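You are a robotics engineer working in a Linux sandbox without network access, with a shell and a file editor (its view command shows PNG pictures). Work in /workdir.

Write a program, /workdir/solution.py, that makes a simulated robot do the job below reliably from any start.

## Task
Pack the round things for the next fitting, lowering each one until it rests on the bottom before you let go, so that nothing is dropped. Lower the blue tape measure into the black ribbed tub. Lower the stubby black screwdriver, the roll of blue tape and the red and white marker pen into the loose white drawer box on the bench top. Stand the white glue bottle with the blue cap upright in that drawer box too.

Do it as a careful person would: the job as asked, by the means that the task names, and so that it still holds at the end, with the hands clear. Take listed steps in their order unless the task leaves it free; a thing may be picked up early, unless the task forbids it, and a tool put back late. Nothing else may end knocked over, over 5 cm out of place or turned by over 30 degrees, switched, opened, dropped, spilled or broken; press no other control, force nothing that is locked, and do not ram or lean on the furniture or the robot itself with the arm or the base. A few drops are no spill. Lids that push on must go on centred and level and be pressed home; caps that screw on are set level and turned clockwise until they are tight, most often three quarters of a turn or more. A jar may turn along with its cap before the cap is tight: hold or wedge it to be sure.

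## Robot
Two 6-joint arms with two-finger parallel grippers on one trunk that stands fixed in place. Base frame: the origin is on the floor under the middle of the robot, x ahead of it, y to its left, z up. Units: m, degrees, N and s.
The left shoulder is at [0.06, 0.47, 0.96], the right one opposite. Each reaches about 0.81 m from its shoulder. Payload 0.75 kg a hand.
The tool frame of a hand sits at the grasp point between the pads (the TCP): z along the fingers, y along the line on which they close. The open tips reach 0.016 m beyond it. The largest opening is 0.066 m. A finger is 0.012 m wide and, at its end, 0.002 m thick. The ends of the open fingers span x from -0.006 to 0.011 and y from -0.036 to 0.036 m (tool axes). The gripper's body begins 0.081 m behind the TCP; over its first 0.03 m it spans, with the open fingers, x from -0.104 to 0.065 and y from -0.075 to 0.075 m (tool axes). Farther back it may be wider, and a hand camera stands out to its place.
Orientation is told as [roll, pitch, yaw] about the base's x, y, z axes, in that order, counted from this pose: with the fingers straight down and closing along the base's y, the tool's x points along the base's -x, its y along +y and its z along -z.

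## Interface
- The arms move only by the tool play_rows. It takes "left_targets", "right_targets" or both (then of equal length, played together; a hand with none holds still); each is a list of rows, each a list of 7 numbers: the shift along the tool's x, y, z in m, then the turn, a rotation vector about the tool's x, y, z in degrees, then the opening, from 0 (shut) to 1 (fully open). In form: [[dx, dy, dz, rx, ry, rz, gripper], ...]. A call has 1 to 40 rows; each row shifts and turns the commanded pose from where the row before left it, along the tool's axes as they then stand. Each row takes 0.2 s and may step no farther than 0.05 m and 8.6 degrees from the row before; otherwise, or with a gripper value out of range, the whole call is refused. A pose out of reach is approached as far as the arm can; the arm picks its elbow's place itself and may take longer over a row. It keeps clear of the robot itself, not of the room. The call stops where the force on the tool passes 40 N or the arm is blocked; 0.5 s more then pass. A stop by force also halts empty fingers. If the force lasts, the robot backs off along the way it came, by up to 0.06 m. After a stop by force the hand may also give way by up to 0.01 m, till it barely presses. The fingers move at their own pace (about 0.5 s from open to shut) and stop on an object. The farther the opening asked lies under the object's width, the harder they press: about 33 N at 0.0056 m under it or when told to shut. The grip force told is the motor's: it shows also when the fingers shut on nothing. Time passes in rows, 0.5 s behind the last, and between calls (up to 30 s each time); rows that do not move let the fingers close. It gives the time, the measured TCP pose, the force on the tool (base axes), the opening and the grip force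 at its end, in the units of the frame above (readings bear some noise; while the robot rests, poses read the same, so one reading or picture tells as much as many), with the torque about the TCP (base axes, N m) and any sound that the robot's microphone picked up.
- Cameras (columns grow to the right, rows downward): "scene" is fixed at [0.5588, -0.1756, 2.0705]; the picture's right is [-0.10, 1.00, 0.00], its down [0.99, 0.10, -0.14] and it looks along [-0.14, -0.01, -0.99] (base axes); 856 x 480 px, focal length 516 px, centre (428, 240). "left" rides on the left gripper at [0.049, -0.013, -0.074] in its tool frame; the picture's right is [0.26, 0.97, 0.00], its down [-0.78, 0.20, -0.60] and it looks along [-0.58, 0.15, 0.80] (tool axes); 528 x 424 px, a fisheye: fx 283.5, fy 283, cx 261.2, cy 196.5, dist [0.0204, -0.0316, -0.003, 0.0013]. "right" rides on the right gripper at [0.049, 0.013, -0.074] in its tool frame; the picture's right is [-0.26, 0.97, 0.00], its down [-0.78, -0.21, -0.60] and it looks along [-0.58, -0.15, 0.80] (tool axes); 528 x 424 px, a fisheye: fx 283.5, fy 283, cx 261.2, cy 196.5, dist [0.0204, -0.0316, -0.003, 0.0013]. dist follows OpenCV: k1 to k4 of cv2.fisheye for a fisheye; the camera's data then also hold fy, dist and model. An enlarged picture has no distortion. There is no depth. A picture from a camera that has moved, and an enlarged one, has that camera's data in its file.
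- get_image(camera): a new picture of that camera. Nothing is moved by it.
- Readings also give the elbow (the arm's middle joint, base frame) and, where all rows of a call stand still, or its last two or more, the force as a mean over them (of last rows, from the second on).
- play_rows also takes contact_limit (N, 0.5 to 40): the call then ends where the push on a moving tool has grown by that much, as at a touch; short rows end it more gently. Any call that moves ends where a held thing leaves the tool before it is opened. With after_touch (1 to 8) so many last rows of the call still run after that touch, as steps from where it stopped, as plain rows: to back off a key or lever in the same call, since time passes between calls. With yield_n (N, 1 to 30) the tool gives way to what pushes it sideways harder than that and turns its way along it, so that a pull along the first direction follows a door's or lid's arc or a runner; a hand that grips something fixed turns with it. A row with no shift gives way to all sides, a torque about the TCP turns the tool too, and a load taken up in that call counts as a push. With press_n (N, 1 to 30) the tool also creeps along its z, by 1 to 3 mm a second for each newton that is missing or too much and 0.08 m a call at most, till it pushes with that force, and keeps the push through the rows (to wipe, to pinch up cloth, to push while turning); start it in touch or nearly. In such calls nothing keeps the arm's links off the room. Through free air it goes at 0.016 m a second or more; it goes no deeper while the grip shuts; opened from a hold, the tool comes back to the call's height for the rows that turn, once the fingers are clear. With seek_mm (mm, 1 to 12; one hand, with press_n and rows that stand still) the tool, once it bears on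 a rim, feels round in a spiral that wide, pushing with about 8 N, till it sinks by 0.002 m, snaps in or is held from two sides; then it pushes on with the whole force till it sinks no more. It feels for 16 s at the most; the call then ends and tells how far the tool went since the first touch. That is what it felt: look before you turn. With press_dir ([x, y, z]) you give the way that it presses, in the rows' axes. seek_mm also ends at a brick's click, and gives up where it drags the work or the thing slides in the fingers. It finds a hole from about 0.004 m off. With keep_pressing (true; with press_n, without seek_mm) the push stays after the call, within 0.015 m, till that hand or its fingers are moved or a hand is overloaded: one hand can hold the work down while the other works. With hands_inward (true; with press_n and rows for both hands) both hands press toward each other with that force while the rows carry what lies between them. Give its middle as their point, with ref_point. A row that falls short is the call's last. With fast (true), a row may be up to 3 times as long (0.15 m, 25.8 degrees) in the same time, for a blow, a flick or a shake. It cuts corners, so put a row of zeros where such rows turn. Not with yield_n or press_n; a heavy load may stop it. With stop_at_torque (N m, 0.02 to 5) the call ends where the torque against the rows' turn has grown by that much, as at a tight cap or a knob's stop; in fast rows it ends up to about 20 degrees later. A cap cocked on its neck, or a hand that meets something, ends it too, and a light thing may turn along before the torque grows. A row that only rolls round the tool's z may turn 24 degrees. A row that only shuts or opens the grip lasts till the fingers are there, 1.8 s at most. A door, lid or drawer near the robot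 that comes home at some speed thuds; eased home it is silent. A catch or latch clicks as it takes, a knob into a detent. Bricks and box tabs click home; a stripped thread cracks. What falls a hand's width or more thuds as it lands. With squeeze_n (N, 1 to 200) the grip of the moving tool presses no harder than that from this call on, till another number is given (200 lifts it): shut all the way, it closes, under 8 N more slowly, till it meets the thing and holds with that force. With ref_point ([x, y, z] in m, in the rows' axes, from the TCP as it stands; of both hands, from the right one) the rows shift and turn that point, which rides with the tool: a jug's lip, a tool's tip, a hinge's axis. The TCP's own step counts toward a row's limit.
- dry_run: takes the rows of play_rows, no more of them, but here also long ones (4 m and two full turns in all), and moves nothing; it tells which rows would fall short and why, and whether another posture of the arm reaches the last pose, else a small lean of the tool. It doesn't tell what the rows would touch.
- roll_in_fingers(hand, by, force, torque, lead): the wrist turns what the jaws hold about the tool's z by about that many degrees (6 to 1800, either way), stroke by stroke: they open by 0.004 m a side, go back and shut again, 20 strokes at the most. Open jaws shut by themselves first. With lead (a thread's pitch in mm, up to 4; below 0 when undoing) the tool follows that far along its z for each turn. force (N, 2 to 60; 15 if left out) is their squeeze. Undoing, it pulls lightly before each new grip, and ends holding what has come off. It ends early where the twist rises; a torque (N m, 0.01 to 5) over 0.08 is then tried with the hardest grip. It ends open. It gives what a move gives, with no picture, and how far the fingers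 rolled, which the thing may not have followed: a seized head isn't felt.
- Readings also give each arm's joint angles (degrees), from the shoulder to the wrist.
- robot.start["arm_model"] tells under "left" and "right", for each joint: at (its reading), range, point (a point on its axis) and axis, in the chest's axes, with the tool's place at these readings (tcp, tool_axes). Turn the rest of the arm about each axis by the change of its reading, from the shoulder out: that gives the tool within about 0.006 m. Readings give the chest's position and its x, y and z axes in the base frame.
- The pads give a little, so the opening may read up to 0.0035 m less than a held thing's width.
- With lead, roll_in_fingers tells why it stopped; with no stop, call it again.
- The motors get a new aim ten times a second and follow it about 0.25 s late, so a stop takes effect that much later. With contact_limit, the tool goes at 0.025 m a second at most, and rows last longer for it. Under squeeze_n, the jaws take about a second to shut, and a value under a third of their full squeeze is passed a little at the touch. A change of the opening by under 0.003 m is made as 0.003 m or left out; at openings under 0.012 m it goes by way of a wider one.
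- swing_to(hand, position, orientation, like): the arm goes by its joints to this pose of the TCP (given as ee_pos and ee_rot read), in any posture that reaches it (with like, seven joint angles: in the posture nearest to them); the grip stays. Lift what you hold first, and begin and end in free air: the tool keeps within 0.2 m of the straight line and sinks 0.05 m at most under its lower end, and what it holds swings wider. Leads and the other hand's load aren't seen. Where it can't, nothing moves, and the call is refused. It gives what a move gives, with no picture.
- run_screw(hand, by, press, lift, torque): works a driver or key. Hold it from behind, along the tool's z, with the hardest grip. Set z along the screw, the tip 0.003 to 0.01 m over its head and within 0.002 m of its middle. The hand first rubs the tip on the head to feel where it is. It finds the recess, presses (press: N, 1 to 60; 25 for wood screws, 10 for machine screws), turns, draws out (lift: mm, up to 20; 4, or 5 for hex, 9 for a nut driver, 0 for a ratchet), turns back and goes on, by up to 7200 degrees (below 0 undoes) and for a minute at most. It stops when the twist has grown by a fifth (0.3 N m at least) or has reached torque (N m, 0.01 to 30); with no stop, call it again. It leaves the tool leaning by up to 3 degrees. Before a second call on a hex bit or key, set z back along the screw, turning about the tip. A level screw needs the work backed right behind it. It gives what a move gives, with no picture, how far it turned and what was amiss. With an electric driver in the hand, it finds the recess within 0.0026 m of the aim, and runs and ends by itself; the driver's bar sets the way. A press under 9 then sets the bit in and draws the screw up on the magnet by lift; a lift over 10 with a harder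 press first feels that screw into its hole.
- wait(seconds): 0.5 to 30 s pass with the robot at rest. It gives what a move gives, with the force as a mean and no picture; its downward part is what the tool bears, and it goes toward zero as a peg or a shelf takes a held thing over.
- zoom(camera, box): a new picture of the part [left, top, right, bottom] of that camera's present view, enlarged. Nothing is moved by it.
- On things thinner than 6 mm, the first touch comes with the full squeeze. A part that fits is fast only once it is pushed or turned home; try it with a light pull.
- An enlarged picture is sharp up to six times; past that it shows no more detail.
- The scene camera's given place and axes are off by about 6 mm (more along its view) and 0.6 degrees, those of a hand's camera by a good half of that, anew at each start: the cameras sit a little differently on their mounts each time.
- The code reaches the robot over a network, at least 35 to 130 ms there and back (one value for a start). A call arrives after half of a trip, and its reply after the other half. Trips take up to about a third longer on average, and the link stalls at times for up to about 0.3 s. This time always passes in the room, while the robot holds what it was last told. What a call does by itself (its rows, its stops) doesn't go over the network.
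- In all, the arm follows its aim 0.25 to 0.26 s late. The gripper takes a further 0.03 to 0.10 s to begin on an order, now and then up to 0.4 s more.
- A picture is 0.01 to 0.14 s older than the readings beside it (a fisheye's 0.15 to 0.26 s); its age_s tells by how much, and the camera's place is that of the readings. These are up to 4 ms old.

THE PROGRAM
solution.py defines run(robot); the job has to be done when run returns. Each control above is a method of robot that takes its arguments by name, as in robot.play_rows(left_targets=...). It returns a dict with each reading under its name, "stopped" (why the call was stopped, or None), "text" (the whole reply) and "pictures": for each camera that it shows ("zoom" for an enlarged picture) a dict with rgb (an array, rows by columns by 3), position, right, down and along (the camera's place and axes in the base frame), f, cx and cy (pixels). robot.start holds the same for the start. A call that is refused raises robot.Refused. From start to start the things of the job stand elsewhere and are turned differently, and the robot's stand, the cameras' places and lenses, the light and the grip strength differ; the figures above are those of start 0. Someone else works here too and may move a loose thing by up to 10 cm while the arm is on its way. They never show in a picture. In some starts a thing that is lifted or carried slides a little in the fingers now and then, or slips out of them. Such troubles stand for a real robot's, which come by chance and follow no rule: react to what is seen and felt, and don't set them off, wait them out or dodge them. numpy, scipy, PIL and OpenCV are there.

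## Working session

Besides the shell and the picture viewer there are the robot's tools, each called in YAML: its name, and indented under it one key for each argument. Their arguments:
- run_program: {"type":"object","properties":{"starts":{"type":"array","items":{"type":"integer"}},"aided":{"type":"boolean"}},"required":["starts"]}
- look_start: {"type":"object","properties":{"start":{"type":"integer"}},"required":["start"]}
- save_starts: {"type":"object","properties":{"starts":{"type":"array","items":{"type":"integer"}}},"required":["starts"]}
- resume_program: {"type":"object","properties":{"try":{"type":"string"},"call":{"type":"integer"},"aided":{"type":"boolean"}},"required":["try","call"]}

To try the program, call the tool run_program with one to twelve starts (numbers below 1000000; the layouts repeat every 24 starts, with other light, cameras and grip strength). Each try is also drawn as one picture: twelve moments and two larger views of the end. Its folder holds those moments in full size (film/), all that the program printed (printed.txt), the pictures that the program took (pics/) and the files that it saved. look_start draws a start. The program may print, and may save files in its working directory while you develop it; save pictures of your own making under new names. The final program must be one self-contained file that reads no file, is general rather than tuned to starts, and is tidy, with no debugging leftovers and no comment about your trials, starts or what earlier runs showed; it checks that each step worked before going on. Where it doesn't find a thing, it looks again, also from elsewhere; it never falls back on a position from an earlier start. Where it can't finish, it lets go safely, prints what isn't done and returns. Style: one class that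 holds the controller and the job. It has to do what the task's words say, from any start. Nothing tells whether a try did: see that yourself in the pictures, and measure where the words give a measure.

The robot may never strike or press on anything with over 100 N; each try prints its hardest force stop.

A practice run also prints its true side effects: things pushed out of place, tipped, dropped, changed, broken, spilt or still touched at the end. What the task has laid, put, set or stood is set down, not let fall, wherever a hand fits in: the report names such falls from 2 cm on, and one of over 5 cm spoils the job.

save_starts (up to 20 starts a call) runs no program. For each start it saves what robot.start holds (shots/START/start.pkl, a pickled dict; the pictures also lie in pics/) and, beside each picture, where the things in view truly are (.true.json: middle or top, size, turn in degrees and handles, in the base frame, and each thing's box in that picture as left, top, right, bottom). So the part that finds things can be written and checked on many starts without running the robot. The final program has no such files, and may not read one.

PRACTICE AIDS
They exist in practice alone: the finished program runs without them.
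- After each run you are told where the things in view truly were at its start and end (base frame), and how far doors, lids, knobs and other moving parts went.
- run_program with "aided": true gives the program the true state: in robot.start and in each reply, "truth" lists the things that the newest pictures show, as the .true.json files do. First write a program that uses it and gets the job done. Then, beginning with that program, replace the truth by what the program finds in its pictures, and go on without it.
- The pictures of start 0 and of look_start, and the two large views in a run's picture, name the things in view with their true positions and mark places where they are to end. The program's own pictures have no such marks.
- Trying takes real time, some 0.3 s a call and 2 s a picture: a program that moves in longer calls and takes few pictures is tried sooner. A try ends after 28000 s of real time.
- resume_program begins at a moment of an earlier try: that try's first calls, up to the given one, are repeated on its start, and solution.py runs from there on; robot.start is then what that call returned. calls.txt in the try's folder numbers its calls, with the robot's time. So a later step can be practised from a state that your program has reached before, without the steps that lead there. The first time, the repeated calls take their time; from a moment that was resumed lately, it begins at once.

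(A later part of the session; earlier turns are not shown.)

View /workdir/viz/l.png

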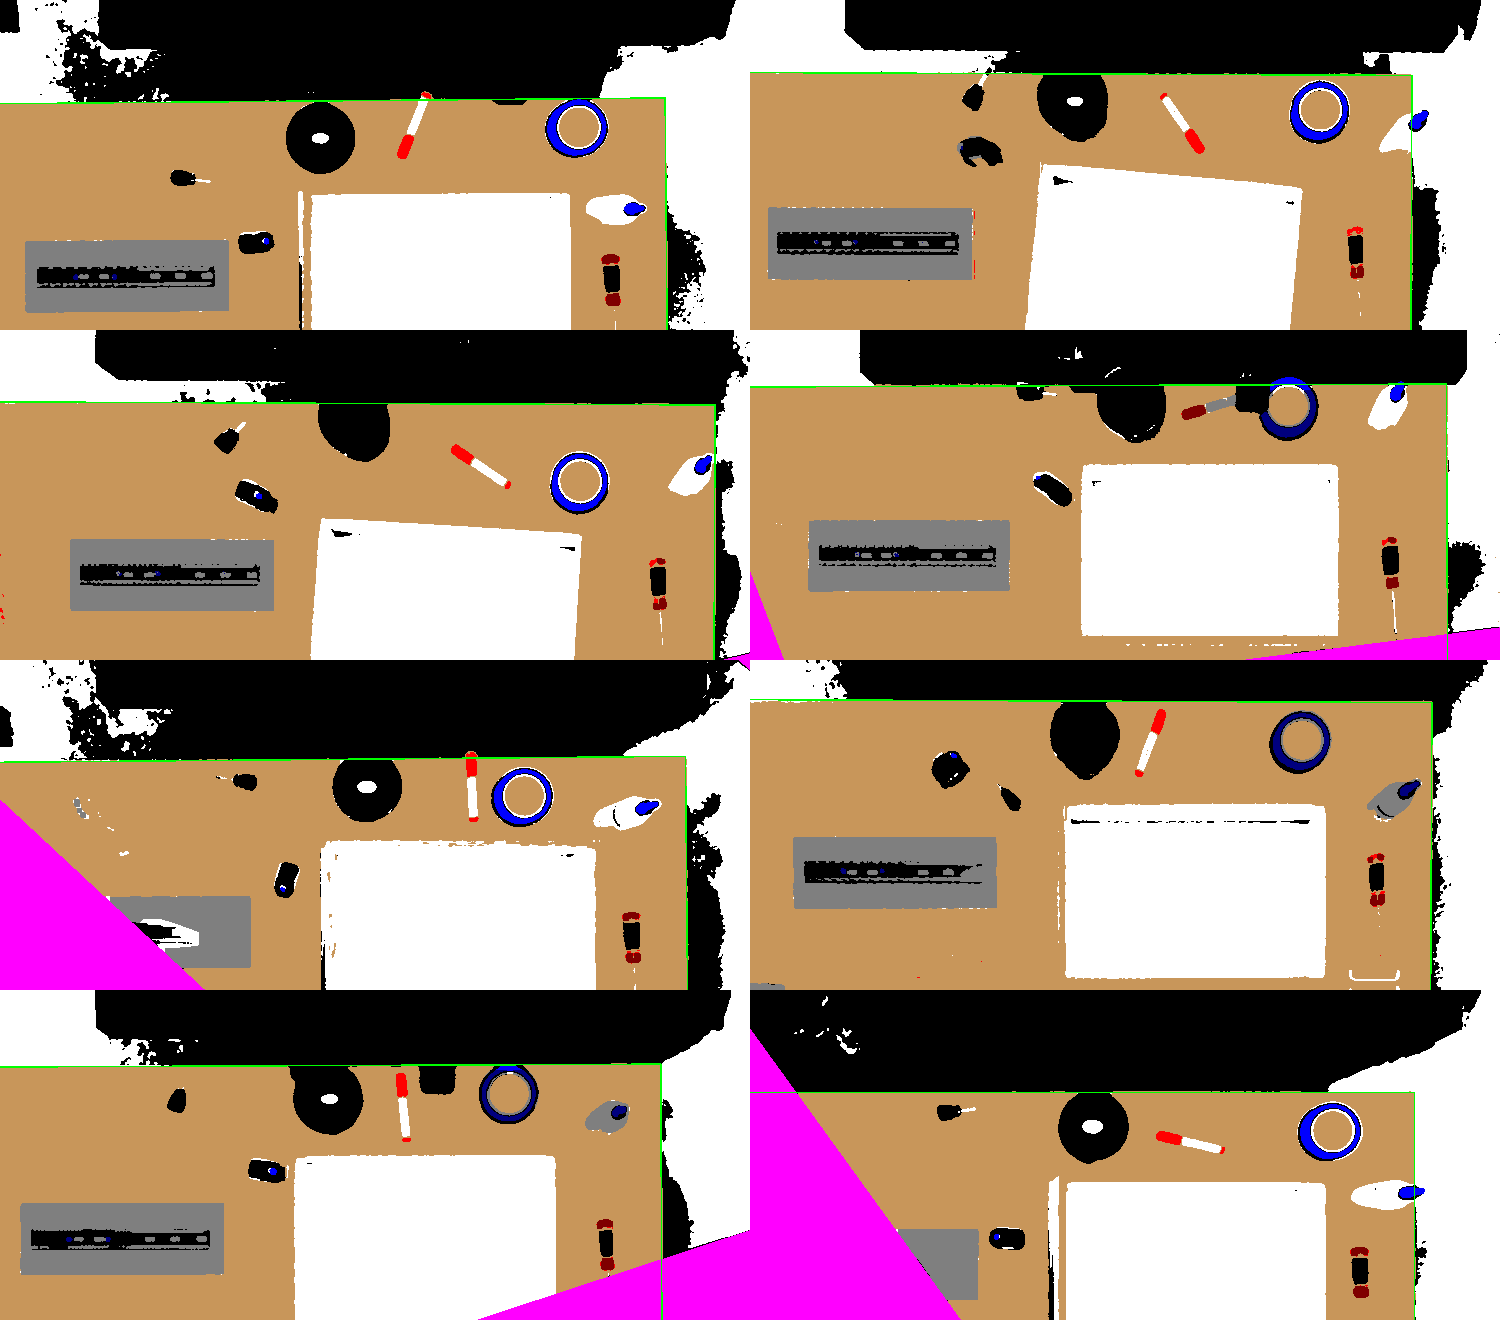

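```bash
cd /workdir; ls; ls dev runs; wc -l dev/*.py; cat dev/p1_head.py
```

```text
dev
pics
runs
shots
solution.py
start0
viz
dev:
__pycache__
col.py
common.py
grip.py
kin.py
p1_head.py
p2_vision.py
p3_rest.py
plat.py
reg.py
tips.py
tv.py

runs:
003_start0
004_start0
004_start10
004_start9
005_start8
   18 dev/col.py
   35 dev/common.py
   21 dev/grip.py
   43 dev/kin.py
  370 dev/p1_head.py
  221 dev/p2_vision.py
  532 dev/p3_rest.py
   12 dev/plat.py
   86 dev/reg.py
   28 dev/tips.py
   25 dev/tv.py
 1391 total
"""Packs a tape measure into a tub, and a screwdriver, a roll of tape, a marker and a glue bottle into a drawer box.

The overhead camera measures where everything lies, and its picture of the bench top is the frame of reference.
Each arm is calibrated against that picture by matching the wood grain that its hand camera sees. Every thing is then
moved by a grasp and a resting place that are checked for reach and clearance, and is lowered until it is felt to rest.

Lengths are in metres and angles in radians. A pose is a 4 x 4 matrix; most helpers also take stacks of poses.
"""
import itertools
from types import SimpleNamespace as Record

import cv2
import numpy as np
from scipy.optimize import least_squares
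from scipy.spatial.transform import Rotation

DEG = np.pi / 180


# ---------------------------------------------------------------------------------------------------------- geometry

def turn(axis, angle):
    """Pose that turns about the x (0), y (1) or z (2) axis."""
    angle = np.asarray(angle, float)
    pose = np.broadcast_to(np.eye(4), angle.shape + (4, 4)).copy()
    i, j = (axis + 1) % 3, (axis + 2) % 3
    pose[..., i, i] = pose[..., j, j] = np.cos(angle)
    pose[..., j, i], pose[..., i, j] = np.sin(angle), -np.sin(angle)
    return pose


def shift(x=0.0, y=0.0, z=0.0):
    """Pose that shifts without turning."""
    offset = np.stack(np.broadcast_arrays(x, y, z), -1)
    pose = np.broadcast_to(np.eye(4), offset.shape[:-1] + (4, 4)).copy()
    pose[..., :3, 3] = offset
    return pose


def pose_from(position, rotation):
    pose = shift(*np.moveaxis(np.asarray(position, float), -1, 0))
    pose[..., :3, :3] = rotation
    return pose


def pointing_down(yaw=0.0, lean=0.0, roll=0.0):
    """Tool orientation: fingers down, then rolled sideways, leant forward and turned about the vertical."""
    return turn(2, yaw) @ turn(1, -np.asarray(lean)) @ turn(0, roll) @ turn(1, np.pi)


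def carry(pose, points):
    """The points, given in a pose's own frame, in the frame outside it."""
    return points @ np.swapaxes(pose[..., :3, :3], -1, -2) + pose[..., None, :3, 3]


def heading(pose):
    return np.arctan2(pose[..., 1, 0], pose[..., 0, 0])


def wrap(angle):
    return (angle + np.pi) % (2 * np.pi) - np.pi


def lattice(*axes):
    """All combinations of the given coordinates, one a row."""
    return np.stack(np.meshgrid(*axes, indexing="ij"), -1).reshape(-1, len(axes))


def lathe(axis, *profile):
    """Points on a body of revolution about the x (0) or z (2) axis, from pairs of (place on the axis, radius)."""
    angle = np.arange(16) * np.pi / 8
    rings = [np.stack([np.full(16, at), r * np.cos(angle), r * np.sin(angle)], 1) for at, r in profile]
    return np.roll(np.vstack(rings), axis, 1)


def climb(score, start, steps, rounds=4):
    """Pattern search for the parameters with the highest score; the steps are halved in each round."""
    best, top = np.array(start, float), score(start)
    for halving in range(rounds):
        moves = np.vstack([np.diag(steps), -np.diag(steps)]) / 2 ** halving
        improved = True
        while improved:
            improved = False
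            for move in moves:
                value = score(best + move)
                if value > top:
                    best, top, improved = best + move, value, True
    return best, top


# ------------------------------------------------------------------------------------------------------------- robot

SIDE = {"left": 1, "right": -1}
FULL_OPENING = 0.066
FINGER_X = 0.0022                                       # the fingers' middle line in the tool frame
TIP_CORNERS = np.array([[0.0076, -0.034, 0.016], [0.0076, 0.034, 0.016]])      # as a hand camera sees them, open
PLATFORM_FRONT, PLATFORM_TOP = 0.185, 0.84
# Working ranges of azimuth, shoulder, elbow, forearm roll, wrist pitch and wrist roll. The elbow stays bent, since
# joint friction reads as a large force on a stretched arm, and the wrist stays away from its singularity.
JOINT_LOW = np.array([-120, -45, 42, -100, 22, -160]) * DEG
JOINT_HIGH = np.array([120, 66, 150, 100, 120, 160]) * DEG
FAST, MODERATE, SLOW, CREEP = 0.035, 0.02, 0.01, 0.006          # metres a row
HOVER = 0.07                                                    # the hand stops this far short of a grip to look
LEAST_GAP = 0.007                                               # the hand is never planned closer to an obstacle
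RELAY_COST = 3.0                                                # from this cost on, passing a thing over is considered
# Poses of the left hand from which it looks at the bench: x, y, z, and yaw and lean in degrees. The right mirrors them.
LOOKOUTS = [(0.29, 0.27, 1.07, -70, 0), (0.33, 0.36, 1.07, 10, 0), (0.37, 0.30, 1.07, -85, 20),
            (0.33, 0.10, 1.06, 25, 0), (0.34, 0.08, 1.06, -100, 15)]


def forward(arm, joints):
    """Tool pose for the joint angles."""
    q = np.moveaxis(np.asarray(joints), -1, 0)
    upper, fore, hand = (shift(z=length) for length in arm.links)
    return (shift(*arm.shoulder) @ turn(2, q[0]) @ turn(1, q[1]) @ upper @ turn(1, q[2]) @ fore
            @ turn(2, q[3]) @ turn(1, q[4]) @ turn(2, q[5]) @ hand)


def wrist_offset(arm, tool):
    return tool[..., :3, 3] - arm.links[2] * tool[..., :3, 2] - arm.shoulder


def inverse(arm, tool):
    """Joint angles for a tool pose, elbow up. A pose out of reach gives a straight elbow."""
    upper, fore, _ = arm.links
    x, y, z = np.moveaxis(wrist_offset(arm, tool), -1, 0)
    azimuth = np.arctan2(y, x)
    elbow = np.arccos(np.clip((x * x + y * y + z * z - upper ** 2 - fore ** 2) / (2 * upper * fore), -1, 1))
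    shoulder = np.arctan2(np.hypot(x, y), z) - np.arctan2(fore * np.sin(elbow), upper + fore * np.cos(elbow))
    w = turn(1, -shoulder - elbow) @ turn(2, -azimuth) @ tool
    return np.stack([azimuth, shoulder, elbow, np.arctan2(w[..., 1, 2], w[..., 0, 2]),
                     np.arccos(np.clip(w[..., 2, 2], -1, 1)), np.arctan2(w[..., 2, 1], -w[..., 2, 0])], -1)


def lean_into_reach(arm, tools):
    """The poses, each leant outward about its TCP by as much as it takes to keep the elbow bent."""
    tools = tools.copy()
    outward = tools[:, :3, 3] - arm.shoulder
    azimuth = np.arctan2(outward[:, 1], outward[:, 0])
    nudge = (turn(2, azimuth) @ turn(1, -0.5 * DEG) @ turn(2, -azimuth))[:, :3, :3]
    for _ in range(60):
        stretched = inverse(arm, tools)[:, 2] < JOINT_LOW[2]
        if not stretched.any():
            break
        tools[stretched, :3, :3] = nudge[stretched] @ tools[stretched, :3, :3]
    return tools


def sweep(arm, start, end):
    """Closely spaced tool poses from start to end, going round the shoulder and never unwinding the wrist."""
    def polar(tool):
        x, y, z = tool[:3, 3] - arm.shoulder
        roll, pitch, yaw = Rotation.from_matrix((tool @ turn(1, np.pi))[:3, :3]).as_euler("xyz")
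        return np.array([np.hypot(x, y), np.arctan2(y, x), z, wrap(yaw - np.arctan2(y, x)), -pitch, roll])

    a, b = polar(start), polar(end)
    count = int(np.linalg.norm((b - a) * [1, 0.6, 1, 0.12, 0.2, 0.2]) / 0.008) + 2
    radius, azimuth, z, yaw, lean, roll = np.linspace(a, b, count).T
    places = shift(*arm.shoulder) @ shift(radius * np.cos(azimuth), radius * np.sin(azimuth), z)
    return lean_into_reach(arm, places @ pointing_down(azimuth + yaw, lean, roll))


def finger_points(opening):
    """Points on the outline of both wedge-shaped fingers, in the tool frame."""
    depth, across, outer = lattice(np.linspace(0, 0.09, 10), [-1, 0, 1], [0, 1]).T
    half_width = np.interp(depth, [0, 0.071, 0.09], [0.006, 0.029, 0.022])
    flank = opening / 2 + np.where(outer, np.interp(depth, [0, 0.066], [0.003, 0.029]), 0.001 + 0.07 * depth)
    return np.stack([np.stack([FINGER_X + across * half_width, side * flank, 0.016 - depth], 1) for side in (-1, 1)])


HAND_POINTS = np.vstack([
    lattice([-0.02, FINGER_X, 0.024], np.linspace(-0.077, 0.077, 13), [-0.075]),            # finger rail
    lattice([-0.033, 0.037], np.linspace(-0.077, 0.077, 9), [-0.1]),
    lattice([0.035, 0.05, 0.066], [-0.024, -0.008, 0.008, 0.024], [-0.073, -0.092]),        # hand camera
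    lattice([-0.107, -0.085, -0.06], [-0.025, 0, 0.025], [-0.096, -0.13]),                  # bracket
    lattice([-0.033, 0, 0.033], [-0.033, 0.033], np.linspace(-0.115, -0.235, 7)),           # wrist
])


# ------------------------------------------------------------------------------------------------------------ things

BENCH = 0.82
BOX_HALF, BOX_WALL, BOX_HEIGHT, BOX_FLOOR = np.array([0.249, 0.1725]), 0.015, 0.1, 0.011
TUB_RADIUS, TUB_FLOOR = 0.067, 0.007
WALL_GAP = 0.11                                         # from the bench's left edge to the wall of the room
JOB = {"tape measure": "tub", "screwdriver": "box", "tape roll": "box", "marker": "box", "glue bottle": "box"}

UNSEEN, WOOD, WHITE, DARK, BLUE, RED = range(6)
# How well a pixel of each label above agrees with a part of a thing.
PAINT = {"black": (0, -1, -1, 1, 0.5, -1), "black or blue": (0, -1, -1, 1, 1, -1), "blue": (0, -1, -1, 0, 1, -1),
         "red": (0, -1, -1, -0.3, -1, 1), "white": (0, -1, 1, -0.3, 0.5, 0), "steel": (0, -0.5, 1, 1, 1, 0),
         "hole": (0, 0, 0, 0, -1, 0)}


def tape_case():
    angle = np.arange(24) * np.pi / 12
    outline = np.stack([np.cos(angle), np.sin(angle)], 1)
    x, z = (np.sign(outline) * np.abs(outline) ** 0.7 * [0.036, 0.032]).T
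    return np.vstack([np.stack([x, np.full(24, y), z], 1) for y in (-0.0145, 0.0145)])


# parts: convex pieces, in the order in which they cover each other from above.
# rests: the ways in which the thing can lie, the one that it is to end in first.
# key: the labels, the place and the inner, outer and surrounding radius of the patch by which it is first spotted.
# yaws: the headings that are tried when it is spotted. width, squeeze: what the fingers close on, and how hard.
SHAPES = {
    "tub": Record(
        parts=[("black", lathe(2, (0, 0.052), (0.071, 0.066)))], rests=[shift()], round=True,
        key=((DARK, BLUE), (0, 0, 0.06), 0.025, 0.06, 0.08), yaws=1),
    "tape measure": Record(
        parts=[("black or blue", tape_case())], rests=[shift(z=0.032), shift(z=0.016) @ turn(0, 90 * DEG)],
        round=False, key=((DARK, BLUE), (0, 0, 0.015), 0, 0.02, 0.05), yaws=24, width=0.032, squeeze=30),
    "screwdriver": Record(
        parts=[("steel", lathe(0, (0, 0.003), (0.0475, 0.003))),
               ("black", lathe(0, (-0.0475, 0.011), (-0.042, 0.017), (-0.028, 0.018), (0.003, 0.013)))],
        rests=[shift(z=0.0165)], round=False,
        key=((DARK,), (-0.023, 0, 0), 0, 0.016, 0.032), yaws=24, width=0.035, squeeze=30),
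    "tape roll": Record(
        parts=[("blue", lathe(2, (0, 0.055), (0.024, 0.055))), ("hole", lathe(2, (0.024, 0.041)))],
        rests=[shift()], round=True, key=((BLUE,), (0, 0, 0.02), 0.043, 0.054, 0.065), yaws=1, width=0.017, squeeze=25),
    "marker": Record(
        parts=[("white", lathe(0, (-0.058, 0.008), (0.018, 0.008))),
               ("red", lathe(0, (0.021, 0.0092), (0.0675, 0.0085))), ("red", lathe(0, (-0.0675, 0.008), (-0.058, 0.008)))],
        rests=[shift(z=0.009)], round=False, key=((RED,), (0.044, 0, 0), 0, 0.009, 0.026), yaws=24, width=0.017,
        squeeze=30),
    "glue bottle": Record(
        parts=[("white", lathe(2, (0, 0.026), (0.005, 0.028), (0.11, 0.028), (0.127, 0.015))),
               ("blue", lathe(2, (0.127, 0.014), (0.142, 0.014))), ("blue", lathe(2, (0.142, 0.0095), (0.17, 0.0085)))],
        rests=[shift(), shift(x=-0.085, z=0.028) @ turn(1, 90 * DEG)], round=True,
        key=((BLUE,), (0, 0, 0.142), 0, 0.011, 0.035), yaws=24, width=0.028, squeeze=20),
}

# For a thing and its way of resting, in its upright frame: x and y of the place that is gripped, the height of the
# fingertips, the tool z that comes over that place, the width there, and the tool's yaws and leans with their costs.
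LEANS = {0: 0, 15: 0.1, -15: 0.2, 30: 0.4, -30: 0.8, 42: 1.0}
GRIPS = {
    ("tape measure", 0): (0, 0, 0.024, 0, 0.032, (0, 180), LEANS),
    ("screwdriver", 0): (-0.026, 0, 0.005, 0, 0.035, (0, 180), LEANS),
    ("tape roll", 0): (0, 0.0465, 0.006, -0.004, 0.017, (0, 180), {0: 0, 12: 0.2, -12: 0.4, 24: 0.9}),
    ("marker", 0): (0.002, 0, 0.002, 0, 0.017, (0, 180), LEANS),
    ("glue bottle", 0): (0, 0, 0.128, 0.008, 0.028, (0,), {30: 0, 42: 0.1, 15: 0.3, 52: 0.6}),
    ("glue bottle", 1): (0, 0, 0.065, 0.002, 0.056, (0,), {52: 0, 45: 0.3, 60: 0.3}),
}


def outline_points(name):
    """Points on a thing's surface, close enough together for judging clearances."""
    pieces = []
    for _, points in SHAPES[name].parts:
        first, second = np.array_split(points, 2)
        pieces += [points[::2]] + [(first + (second - first) * share)[::4] for share in (0.25, 0.5, 0.75)]
    return np.vstack(pieces)


def solid(pose, half, top, radius=0.0, wall=np.inf):
    """An obstacle: an upright prism on a rounded rectangle, hollow if it has a wall thickness."""
    return Record(centre=pose[:2, 3], axes=pose[:2, :2], half=np.asarray(half), top=top, radius=radius, wall=wall)


def distance_to(obstacle, points):
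    """Signed distance of the points from an obstacle, which is a solid or a map of distances from clutter."""
    if hasattr(obstacle, "map"):
        cell = np.clip(((points[..., :2] - MAP_CORNER) / obstacle.step).astype(int), 0, np.array(obstacle.map.shape) - 1)
        aside = obstacle.map[cell[..., 0], cell[..., 1]]
    else:
        beyond = np.abs((points[..., :2] - obstacle.centre) @ obstacle.axes) - obstacle.half + obstacle.radius
        aside = np.linalg.norm(np.maximum(beyond, 0), axis=-1) + np.minimum(beyond.max(-1), 0) - obstacle.radius
        aside = np.maximum(aside, -aside - obstacle.wall)
    above = points[..., 2] - obstacle.top
    return np.hypot(np.maximum(aside, 0), np.maximum(above, 0)) + np.minimum(np.maximum(aside, above), 0)


def clearance(obstacles, points):
    """The least distance of each set of points from any of the obstacles."""
    return np.min([distance_to(obstacle, points).min(-1) for obstacle in obstacles], 0)


def crowding(gap, least, ample):
    """Cost of a gap: none if it is ample, 1 at its least, and out of the question below that."""
    return np.where(gap < least, np.inf, (np.maximum(ample - gap, 0) / (ample - least)) ** 2)


# ---------------------------------------------------------------------------------------------------------- pictures

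MAP_CORNER, MAP_SIZE = np.array([0.1, -0.8]), np.array([0.85, 1.5])             # the part of the bench that is mapped
WOOD_COLOUR = np.array([190.0, 140.0, 95.0])            # pictures are balanced so that the bench top has this colour


def view_of(picture):
    """A picture with its camera: lens data, and a pose whose x, y and z are right, down and along."""
    axes = Rotation.from_matrix(np.stack([picture[key] for key in ("right", "down", "along")], 1)).as_matrix()
    return Record(rgb=picture["rgb"], pose=pose_from(picture["position"], axes), dist=picture.get("dist"),
                  focal=np.array([picture["f"], picture.get("fy", picture["f"])]),
                  centre=np.array([picture["cx"], picture["cy"]]), gain=np.ones(3), hidden=[])


def project(view, points):
    """Pixel coordinates of the points; whole numbers are the middles of pixels."""
    local = (points - view.pose[:3, 3]) @ view.pose[:3, :3]
    if view.dist is None:
        scale = 1 / np.maximum(local[..., 2:], 1e-3)
    else:
        radius = np.linalg.norm(local[..., :2], axis=-1, keepdims=True) + 1e-9
        angle = np.arctan2(radius, local[..., 2:])
        scale = angle * np.polyval([*view.dist[::-1], 1], np.minimum(angle, 1.5) ** 2) / radius
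    return local[..., :2] * scale * view.focal + view.centre - 0.5


def sample(view, points):
    """The balanced colours that the view shows at a grid of points; black where it doesn't reach."""
    pixels = project(view, points).astype(np.float32)
    colours = cv2.remap(view.rgb, pixels[..., 0], pixels[..., 1], cv2.INTER_LINEAR, borderMode=cv2.BORDER_REPLICATE)
    inside = ((pixels >= 0) & (pixels <= np.array(view.rgb.shape[1::-1]) - 1)).all(-1)
    return ((colours + 1.0) * view.gain * inside[..., None]).astype(np.float32)


def map_points(step, height=BENCH):
    x, y = (corner + step * np.arange(round(size / step)) for corner, size in zip(MAP_CORNER, MAP_SIZE))
    return lattice(x, y, [height]).reshape(len(x), len(y), 3)


def balance(colours):
    """The gain that gives the wood among these pixels its standard colour."""
    colours = colours.reshape(-1, 3).astype(float)
    red, green, blue = colours.T
    warm = colours[(red > 70) & (green > 0.6 * red) & (green < 0.92 * red) & (blue < green)]
    if len(warm) < 100:
        raise RuntimeError("the bench top can't be seen")
    coolness = warm[:, 2] / warm[:, 0]
    return WOOD_COLOUR / np.median(warm[np.abs(coolness - np.percentile(coolness, 20)) < 0.05], 0)


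def label(colours):
    red, green, blue = np.moveaxis(cv2.GaussianBlur(colours, (0, 0), 0.7), -1, 0)
    return np.select([colours[..., 0] == 0, (blue > 1.35 * red) & (blue > red + 22), (green < 0.58 * red) & (red > 80),
                      (blue < np.interp(red, [60, 130], [0.5, 0.66]) * red) & (red > 50), green < 92],
                     [UNSEEN, BLUE, RED, WOOD, DARK], WHITE).astype(np.uint8)


def grain(colours):
    """The fine pattern of the wood at even contrast, zero off the wood, and where the wood is."""
    def blur(image, sigma):
        return cv2.GaussianBlur(image, (0, 0), sigma)

    wood = cv2.erode((label(blur(colours, 1.5) * (colours > 0)) == WOOD).astype(np.uint8), np.ones((7, 7), np.uint8))
    wood = wood.astype(np.float32)
    light = np.log(colours[..., 1] + 0.5 * colours[..., 2] + 8) * wood
    detail = (blur(light, 1.3) / (blur(wood, 1.3) + 1e-4) - blur(light, 5) / (blur(wood, 5) + 1e-4)) * wood
    contrast = np.sqrt(blur(detail ** 2, 12) / (blur(wood, 12) + 1e-3)) + 0.004
    return np.tanh(detail / contrast / 2), wood


def fill(canvas, pixels, value):
    hull = cv2.convexHull(np.round(np.clip(pixels, -2000, 2000) * 16).astype(np.int32))
    cv2.fillConvexPoly(canvas, hull, value, shift=4)


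def render(view, shape, pose):
    """Picture of a thing in which each pixel has the number of the part that it shows, counted from 1."""
    canvas = np.zeros(view.labels.shape, np.uint8)
    for number, (_, points) in enumerate(shape.parts, 1):
        fill(canvas, project(view, carry(pose, points)), number)
    return canvas


def tally(view, shape, canvas):
    """Counts of pixels by part (rows) and label (columns), and how well each such pixel agrees."""
    agreement = np.array([PAINT[paint] for paint, _ in shape.parts])
    counts = np.bincount((canvas * 6 + view.labels)[canvas > 0], minlength=agreement.size + 6)
    return counts[6:].reshape(-1, 6), agreement
```

```bash
cd /workdir; cat dev/p2_vision.py
```

```text
# --------------------------------------------------------------------------------------------------- controller and job

class Packer:
    """Does the job. A step that doesn't work out raises RuntimeError, and the job then starts from a new survey."""

    def __init__(self, robot):
        self.robot = robot
        self.reading = robot.start
        self.arms = {hand: self.new_arm(hand) for hand in SIDE}
        self.things = {}            # what the last survey found: name -> pose, way of resting, height of its support
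        self.scene = self.bench_grain = self.bench_outline = self.clutter = None

    def new_arm(self, hand):
        """An arm as its motors tell it ("read"), as it truly is ("true"), and the state of its control."""
        model, start = self.robot.start["arm_model"][hand], self.robot.start
        places = np.array([model["point"][1], model["point"][3], model["point"][5], model["tcp"]])
        read = Record(shoulder=places[0] + start["chest position"], links=np.linalg.norm(np.diff(places, axis=0), axis=1))
        tool = self.read_tool(hand)
        return Record(hand=hand, read=read, true=read, offsets=np.zeros(6), errors=np.zeros(16),
                      mount=np.linalg.inv(tool) @ view_of(start["pictures"][hand]).pose, mount_error=np.eye(4),
                      gain=None, sightings=[], tip_pixels=None, command=tool, lag=np.zeros((2, 6)),
                      opening=FULL_OPENING, held=None)

    # ---- seeing

    def photograph_scene(self):
        """The overhead view at twice its resolution, put together from four enlarged quarters."""
        height, width = self.robot.start["pictures"]["scene"]["rgb"].shape[:2]
        quarters = [[view_of(self.robot.zoom(camera="scene", box=[x, y, x + width // 2, y + height // 2])
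                             ["pictures"]["zoom"]) for x in (0, width // 2)] for y in (0, height // 2)]
        view = quarters[0][0]
        view.rgb = np.vstack([np.hstack([quarter.rgb for quarter in row]) for row in quarters])
        view.gain = balance(sample(view, map_points(0.005)[20:120]))
        return view

    def photograph_from(self, arm):
        """The hand camera's view, from where that camera is believed to be, with what the hand hides."""
        view = view_of(self.robot.get_image(camera=arm.hand)["pictures"][arm.hand])
        view.joints = inverse(arm.read, view.pose @ np.linalg.inv(arm.mount))
        view.pose = self.camera_pose(arm, view.joints)
        view.gain = balance(view.rgb) if arm.gain is None else arm.gain
        tool = forward(arm.true, view.joints + arm.offsets)
        view.hidden = list(carry(tool, finger_points(self.reading[f"{arm.hand}_width"])[:, :48]))
        if arm.held:
            view.hidden += [carry(tool @ arm.held.pose, points) for _, points in SHAPES[arm.held.name].parts]
        return view

    @staticmethod
    def camera_pose(arm, joints):
        return forward(arm.true, joints + arm.offsets) @ arm.mount_error @ arm.mount

    def close_up(self, view, centre, radius):
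        """Labels of an undistorted view of the surroundings of a point, at a millimetre a pixel."""
        eye, size = view.pose[:3, 3], int(radius * 1000)
        aim = Rotation.align_vectors([centre - eye], [[0, 0, 1]])[0].as_matrix()
        focal = np.linalg.norm(centre - eye) * 1000
        near = Record(pose=pose_from(eye, aim), dist=None, focal=focal, centre=size + 0.5)
        down, right = (np.mgrid[:2 * size, :2 * size] - size) / focal
        rays = np.stack([right, down, np.ones_like(down)], -1) @ aim.T
        near.labels = label(sample(view, eye + rays))
        hidden = np.zeros_like(near.labels)
        for points in view.hidden:
            fill(hidden, project(near, points), 1)
        near.labels[cv2.dilate(hidden, np.ones((13, 13), np.uint8)) > 0] = UNSEEN
        off_bench = self.bench_margin(eye + rays * (BENCH - eye[2]) / np.minimum(rays[..., 2:], -1e-3)) < 0.002
        near.labels[off_bench & (near.labels < BLUE)] = UNSEEN
        return near

    def bench_margin(self, points):
        """How far inside the bench top's edges the points lie."""
        return -distance_to(self.bench_outline, np.concatenate([points[..., :2], points[..., 2:] * 0 - 9], -1))

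    def survey(self):
        """Finds the bench, the box and the things in a new overhead picture."""
        self.scene = self.photograph_scene()
        labels = label(sample(self.scene, map_points(0.002)))
        if self.bench_outline is None:
            self.bench_outline = self.find_bench(labels)
            self.bench_grain = grain(sample(self.scene, map_points(0.001)))[0]
        self.things = {}
        self.find_things(self.scene)
        self.clutter = self.find_clutter(labels)

    @staticmethod
    def find_bench(labels):
        """The bench top, from its front and left edges; to the right and to the back it goes beyond reach."""
        wood = cv2.morphologyEx((labels == WOOD).astype(np.uint8), cv2.MORPH_OPEN, np.ones((5, 5), np.uint8))
        _, regions, sizes, _ = cv2.connectedComponentsWithStats(wood)
        wood = np.isin(regions, 1 + np.flatnonzero(sizes[1:, cv2.CC_STAT_AREA] > 2000))
        points = map_points(0.002)[wood]
        if len(points) < 10000:
            raise RuntimeError("the bench top can't be seen")
        edges = []
        for yaw in np.arange(-5, 5.1, 0.25) * DEG:
            x, y, _ = carry(turn(2, -yaw), points).T
            front, left = np.percentile(x, 0.2), np.percentile(y, 99.8)
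            edges.append(((x < front + 0.006).sum() + (y > left - 0.006).sum(), yaw, front, left))
        _, yaw, front, left = max(edges)
        return solid(turn(2, yaw) @ shift(front + 1, left - 1), (1, 1), BENCH)

    def find_things(self, view):
        """Adds to the known things those that are still missing and show in the view."""
        if "box" not in self.things:
            self.find_box(view)
        if "box" not in self.things:
            return
        points = map_points(0.002)
        labels = label(sample(view, points))
        labels[(self.bench_margin(points) < 0) & (labels < BLUE)] = UNSEEN
        for name in SHAPES:
            if name not in self.things and not any(arm.held and arm.held.name == name for arm in self.arms.values()):
                found = [thing for spot in self.spot(name, points, labels) for thing in self.fit(name, view, spot)]
                best = max(found, key=lambda thing: thing.quality, default=None)
                if best and best.quality > 0.6:
                    self.things[name] = best

    def find_box(self, view):
        """Finds the box by its rim, which is wood-coloured all round a white inside."""
        step, rim = 0.002, BENCH + BOX_HEIGHT
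        colours = sample(view, map_points(step, rim))
        coolness = colours[..., 2] / (colours[..., 0] + 1)
        warmth = np.where(colours[..., 1] > 60, np.clip((0.76 - coolness) / 0.16, 0, 1), 0.5).astype(np.float32)
        along, depth = lattice(np.linspace(-0.95, 0.95, 40), [0.003, 0.007, 0.011]).T
        inner = BOX_HALF - BOX_WALL
        bands = np.array([np.vstack([np.roll(np.stack([side * (inner[k] + out * depth), along * inner[1 - k]], 1), k, 1)
                                     for k in (0, 1) for side in (-1, 1)]) for out in (1, -1)])

        def contrast(place):
            cells = ((bands @ turn(2, place[2])[:2, :2].T + place[:2] - MAP_CORNER) / step).astype(np.float32)
            on_rim, inside = cv2.remap(warmth, cells[..., 1], cells[..., 0], cv2.INTER_LINEAR, borderValue=0.5)
            return np.mean(on_rim - inside)

        coarse, guesses = cv2.resize(warmth - 0.5, None, fx=0.5, fy=0.5, interpolation=cv2.INTER_AREA), []
        for yaw in np.arange(0, 180, 2) * DEG:
            kernel = np.zeros((161, 161), np.float32)
            cells = np.round(bands @ turn(2, yaw)[:2, :2].T / (2 * step)).astype(int) + 80
            kernel[cells[..., 0], cells[..., 1]] = [[1], [-1]]
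            _, top, _, (column, row) = cv2.minMaxLoc(cv2.filter2D(coarse, -1, kernel, borderType=cv2.BORDER_CONSTANT))
            guesses.append((top, *(MAP_CORNER + 2 * step * np.array([row, column])), yaw))
        (x, y, yaw), quality = climb(contrast, np.array(max(guesses)[1:]), [0.004, 0.004, DEG])
        if quality > 0.2:
            self.things["box"] = Record(pose=shift(x, y, BENCH) @ turn(2, wrap(2 * yaw + np.pi) / 2 - np.pi / 2),
                                        quality=quality)

    @staticmethod
    def spot(name, points, labels):
        """A few places on the bench top in line with a patch of the thing's key colour and size."""
        colours, _, inner, outer, around = SHAPES[name].key
        radius = np.hypot(*np.mgrid[-48:49, -48:49]) * 0.002
        patch, ring = (radius >= inner) & (radius <= outer), (radius > around) & (radius < around + 0.012)
        kernel = patch / patch.sum() - 0.7 * ring / ring.sum()
        response = cv2.filter2D(np.isin(labels, colours).astype(np.float32), -1, kernel.astype(np.float32))
        response[points[..., 0] > 0.85] = 0
        spots = []
        while len(spots) < 6 and response.max() > 0.35:
            column, row = cv2.minMaxLoc(response)[3]
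            spots.append(points[row, column])
            cv2.circle(response, (column, row), 22, 0, -1)
        return spots

    def fit(self, name, view, spot):
        """For each way of resting, the pose of the thing near the spot whose outline best matches the view."""
        shape, eye = SHAPES[name], view.pose[:3, 3]
        for way, rest in enumerate(shape.rests):
            key = carry(rest, np.array([shape.key[1]]))[0]
            place = spot + (eye - spot) * key[2] / (eye[2] - BENCH)
            support = self.support_at(place)
            place = spot + (eye - spot) * (support + key[2] - BENCH) / (eye[2] - BENCH)
            near = self.close_up(view, place, 0.17 if name == "glue bottle" else 0.125)

            def pose_at(p):
                return shift(p[0], p[1], support) @ turn(2, p[2]) @ shift(-key[0], -key[1]) @ rest

            def agreement(p):
                return np.sum(np.multiply(*tally(near, shape, render(near, shape, pose_at(p)))))

            yaws = np.arange(1 if shape.round and way == 0 else 24) * 15 * DEG
            guess = max((np.array([place[0], place[1], yaw]) for yaw in yaws), key=agreement)
            best, _ = climb(agreement, guess, [0.004, 0.004, 6 * DEG if len(yaws) > 1 else 0])
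            yield Record(pose=pose_at(best), way=way, support=support, quality=self.judge(name, near, pose_at(best)))

    @staticmethod
    def judge(name, near, pose):
        """How well the thing at that pose explains the view, up to 1: it must be filled in and must stand free."""
        shape = SHAPES[name]
        canvas = render(near, shape, pose)
        counts, agreement = tally(near, shape, canvas)
        coloured = agreement.max(1) > 0
        seen = counts[:, WOOD:].sum(1) + 0.25 * counts[:, UNSEEN] + 1
        filled = (counts * np.maximum(agreement, 0)).sum(1)[coloured] / seen[coloured]
        weights = np.sqrt(seen[coloured])
        margin = cv2.distanceTransform((canvas == 0).astype(np.uint8), cv2.DIST_L2, 3)
        spill = np.mean(near.labels[(margin > 2) & (margin < 7)] >= DARK)
        blue = counts[:, BLUE].sum() / seen.sum()
        mistaken = {"tape measure": blue < 0.02, "screwdriver": blue > 0.04}.get(name, False)
        return filled @ weights / weights.sum() - spill - 0.4 * mistaken

    def support_at(self, place):
        """Height of what a thing at that place rests on."""
        return BENCH + (BOX_FLOOR if self.depth_in_box(place[None])[0] > 0 else 0)

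    def depth_in_box(self, points):
        """How far inside the box's walls the points lie, seen from above."""
        local = carry(np.linalg.inv(self.things["box"].pose), points)
        return (BOX_HALF - BOX_WALL - np.abs(local[..., :2])).min(-1)

    def find_clutter(self, labels):
        """An obstacle for all that lies on the bench and is none of the known things."""
        points, known = map_points(0.002), np.zeros_like(labels)
        eye = self.scene.pose[:3, 3]
        box = lattice([-1, 1], [-1, 1], [0, 1]) * [BOX_HALF[0] + 0.013, BOX_HALF[1], BOX_HEIGHT]
        for name, thing in self.things.items():
            outline = carry(thing.pose, box if name == "box" else outline_points(name))
            shadow = eye + (outline - eye) * (BENCH - eye[2]) / (outline[:, 2:] - eye[2])
            fill(known, (shadow[:, 1::-1] - MAP_CORNER[::-1]) / 0.002, 1)
        other = (labels > WOOD) & (cv2.dilate(known, np.ones((11, 11), np.uint8)) == 0) & (self.bench_margin(points) > 0.01)
        other = cv2.morphologyEx(other.astype(np.uint8), cv2.MORPH_OPEN, np.ones((5, 5), np.uint8))
        distances = cv2.distanceTransform(1 - other, cv2.DIST_L2, 5) - cv2.distanceTransform(other, cv2.DIST_L2, 5)
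        return Record(map=np.minimum(distances, 500) * 0.002, step=0.002, top=BENCH + 0.04)
```

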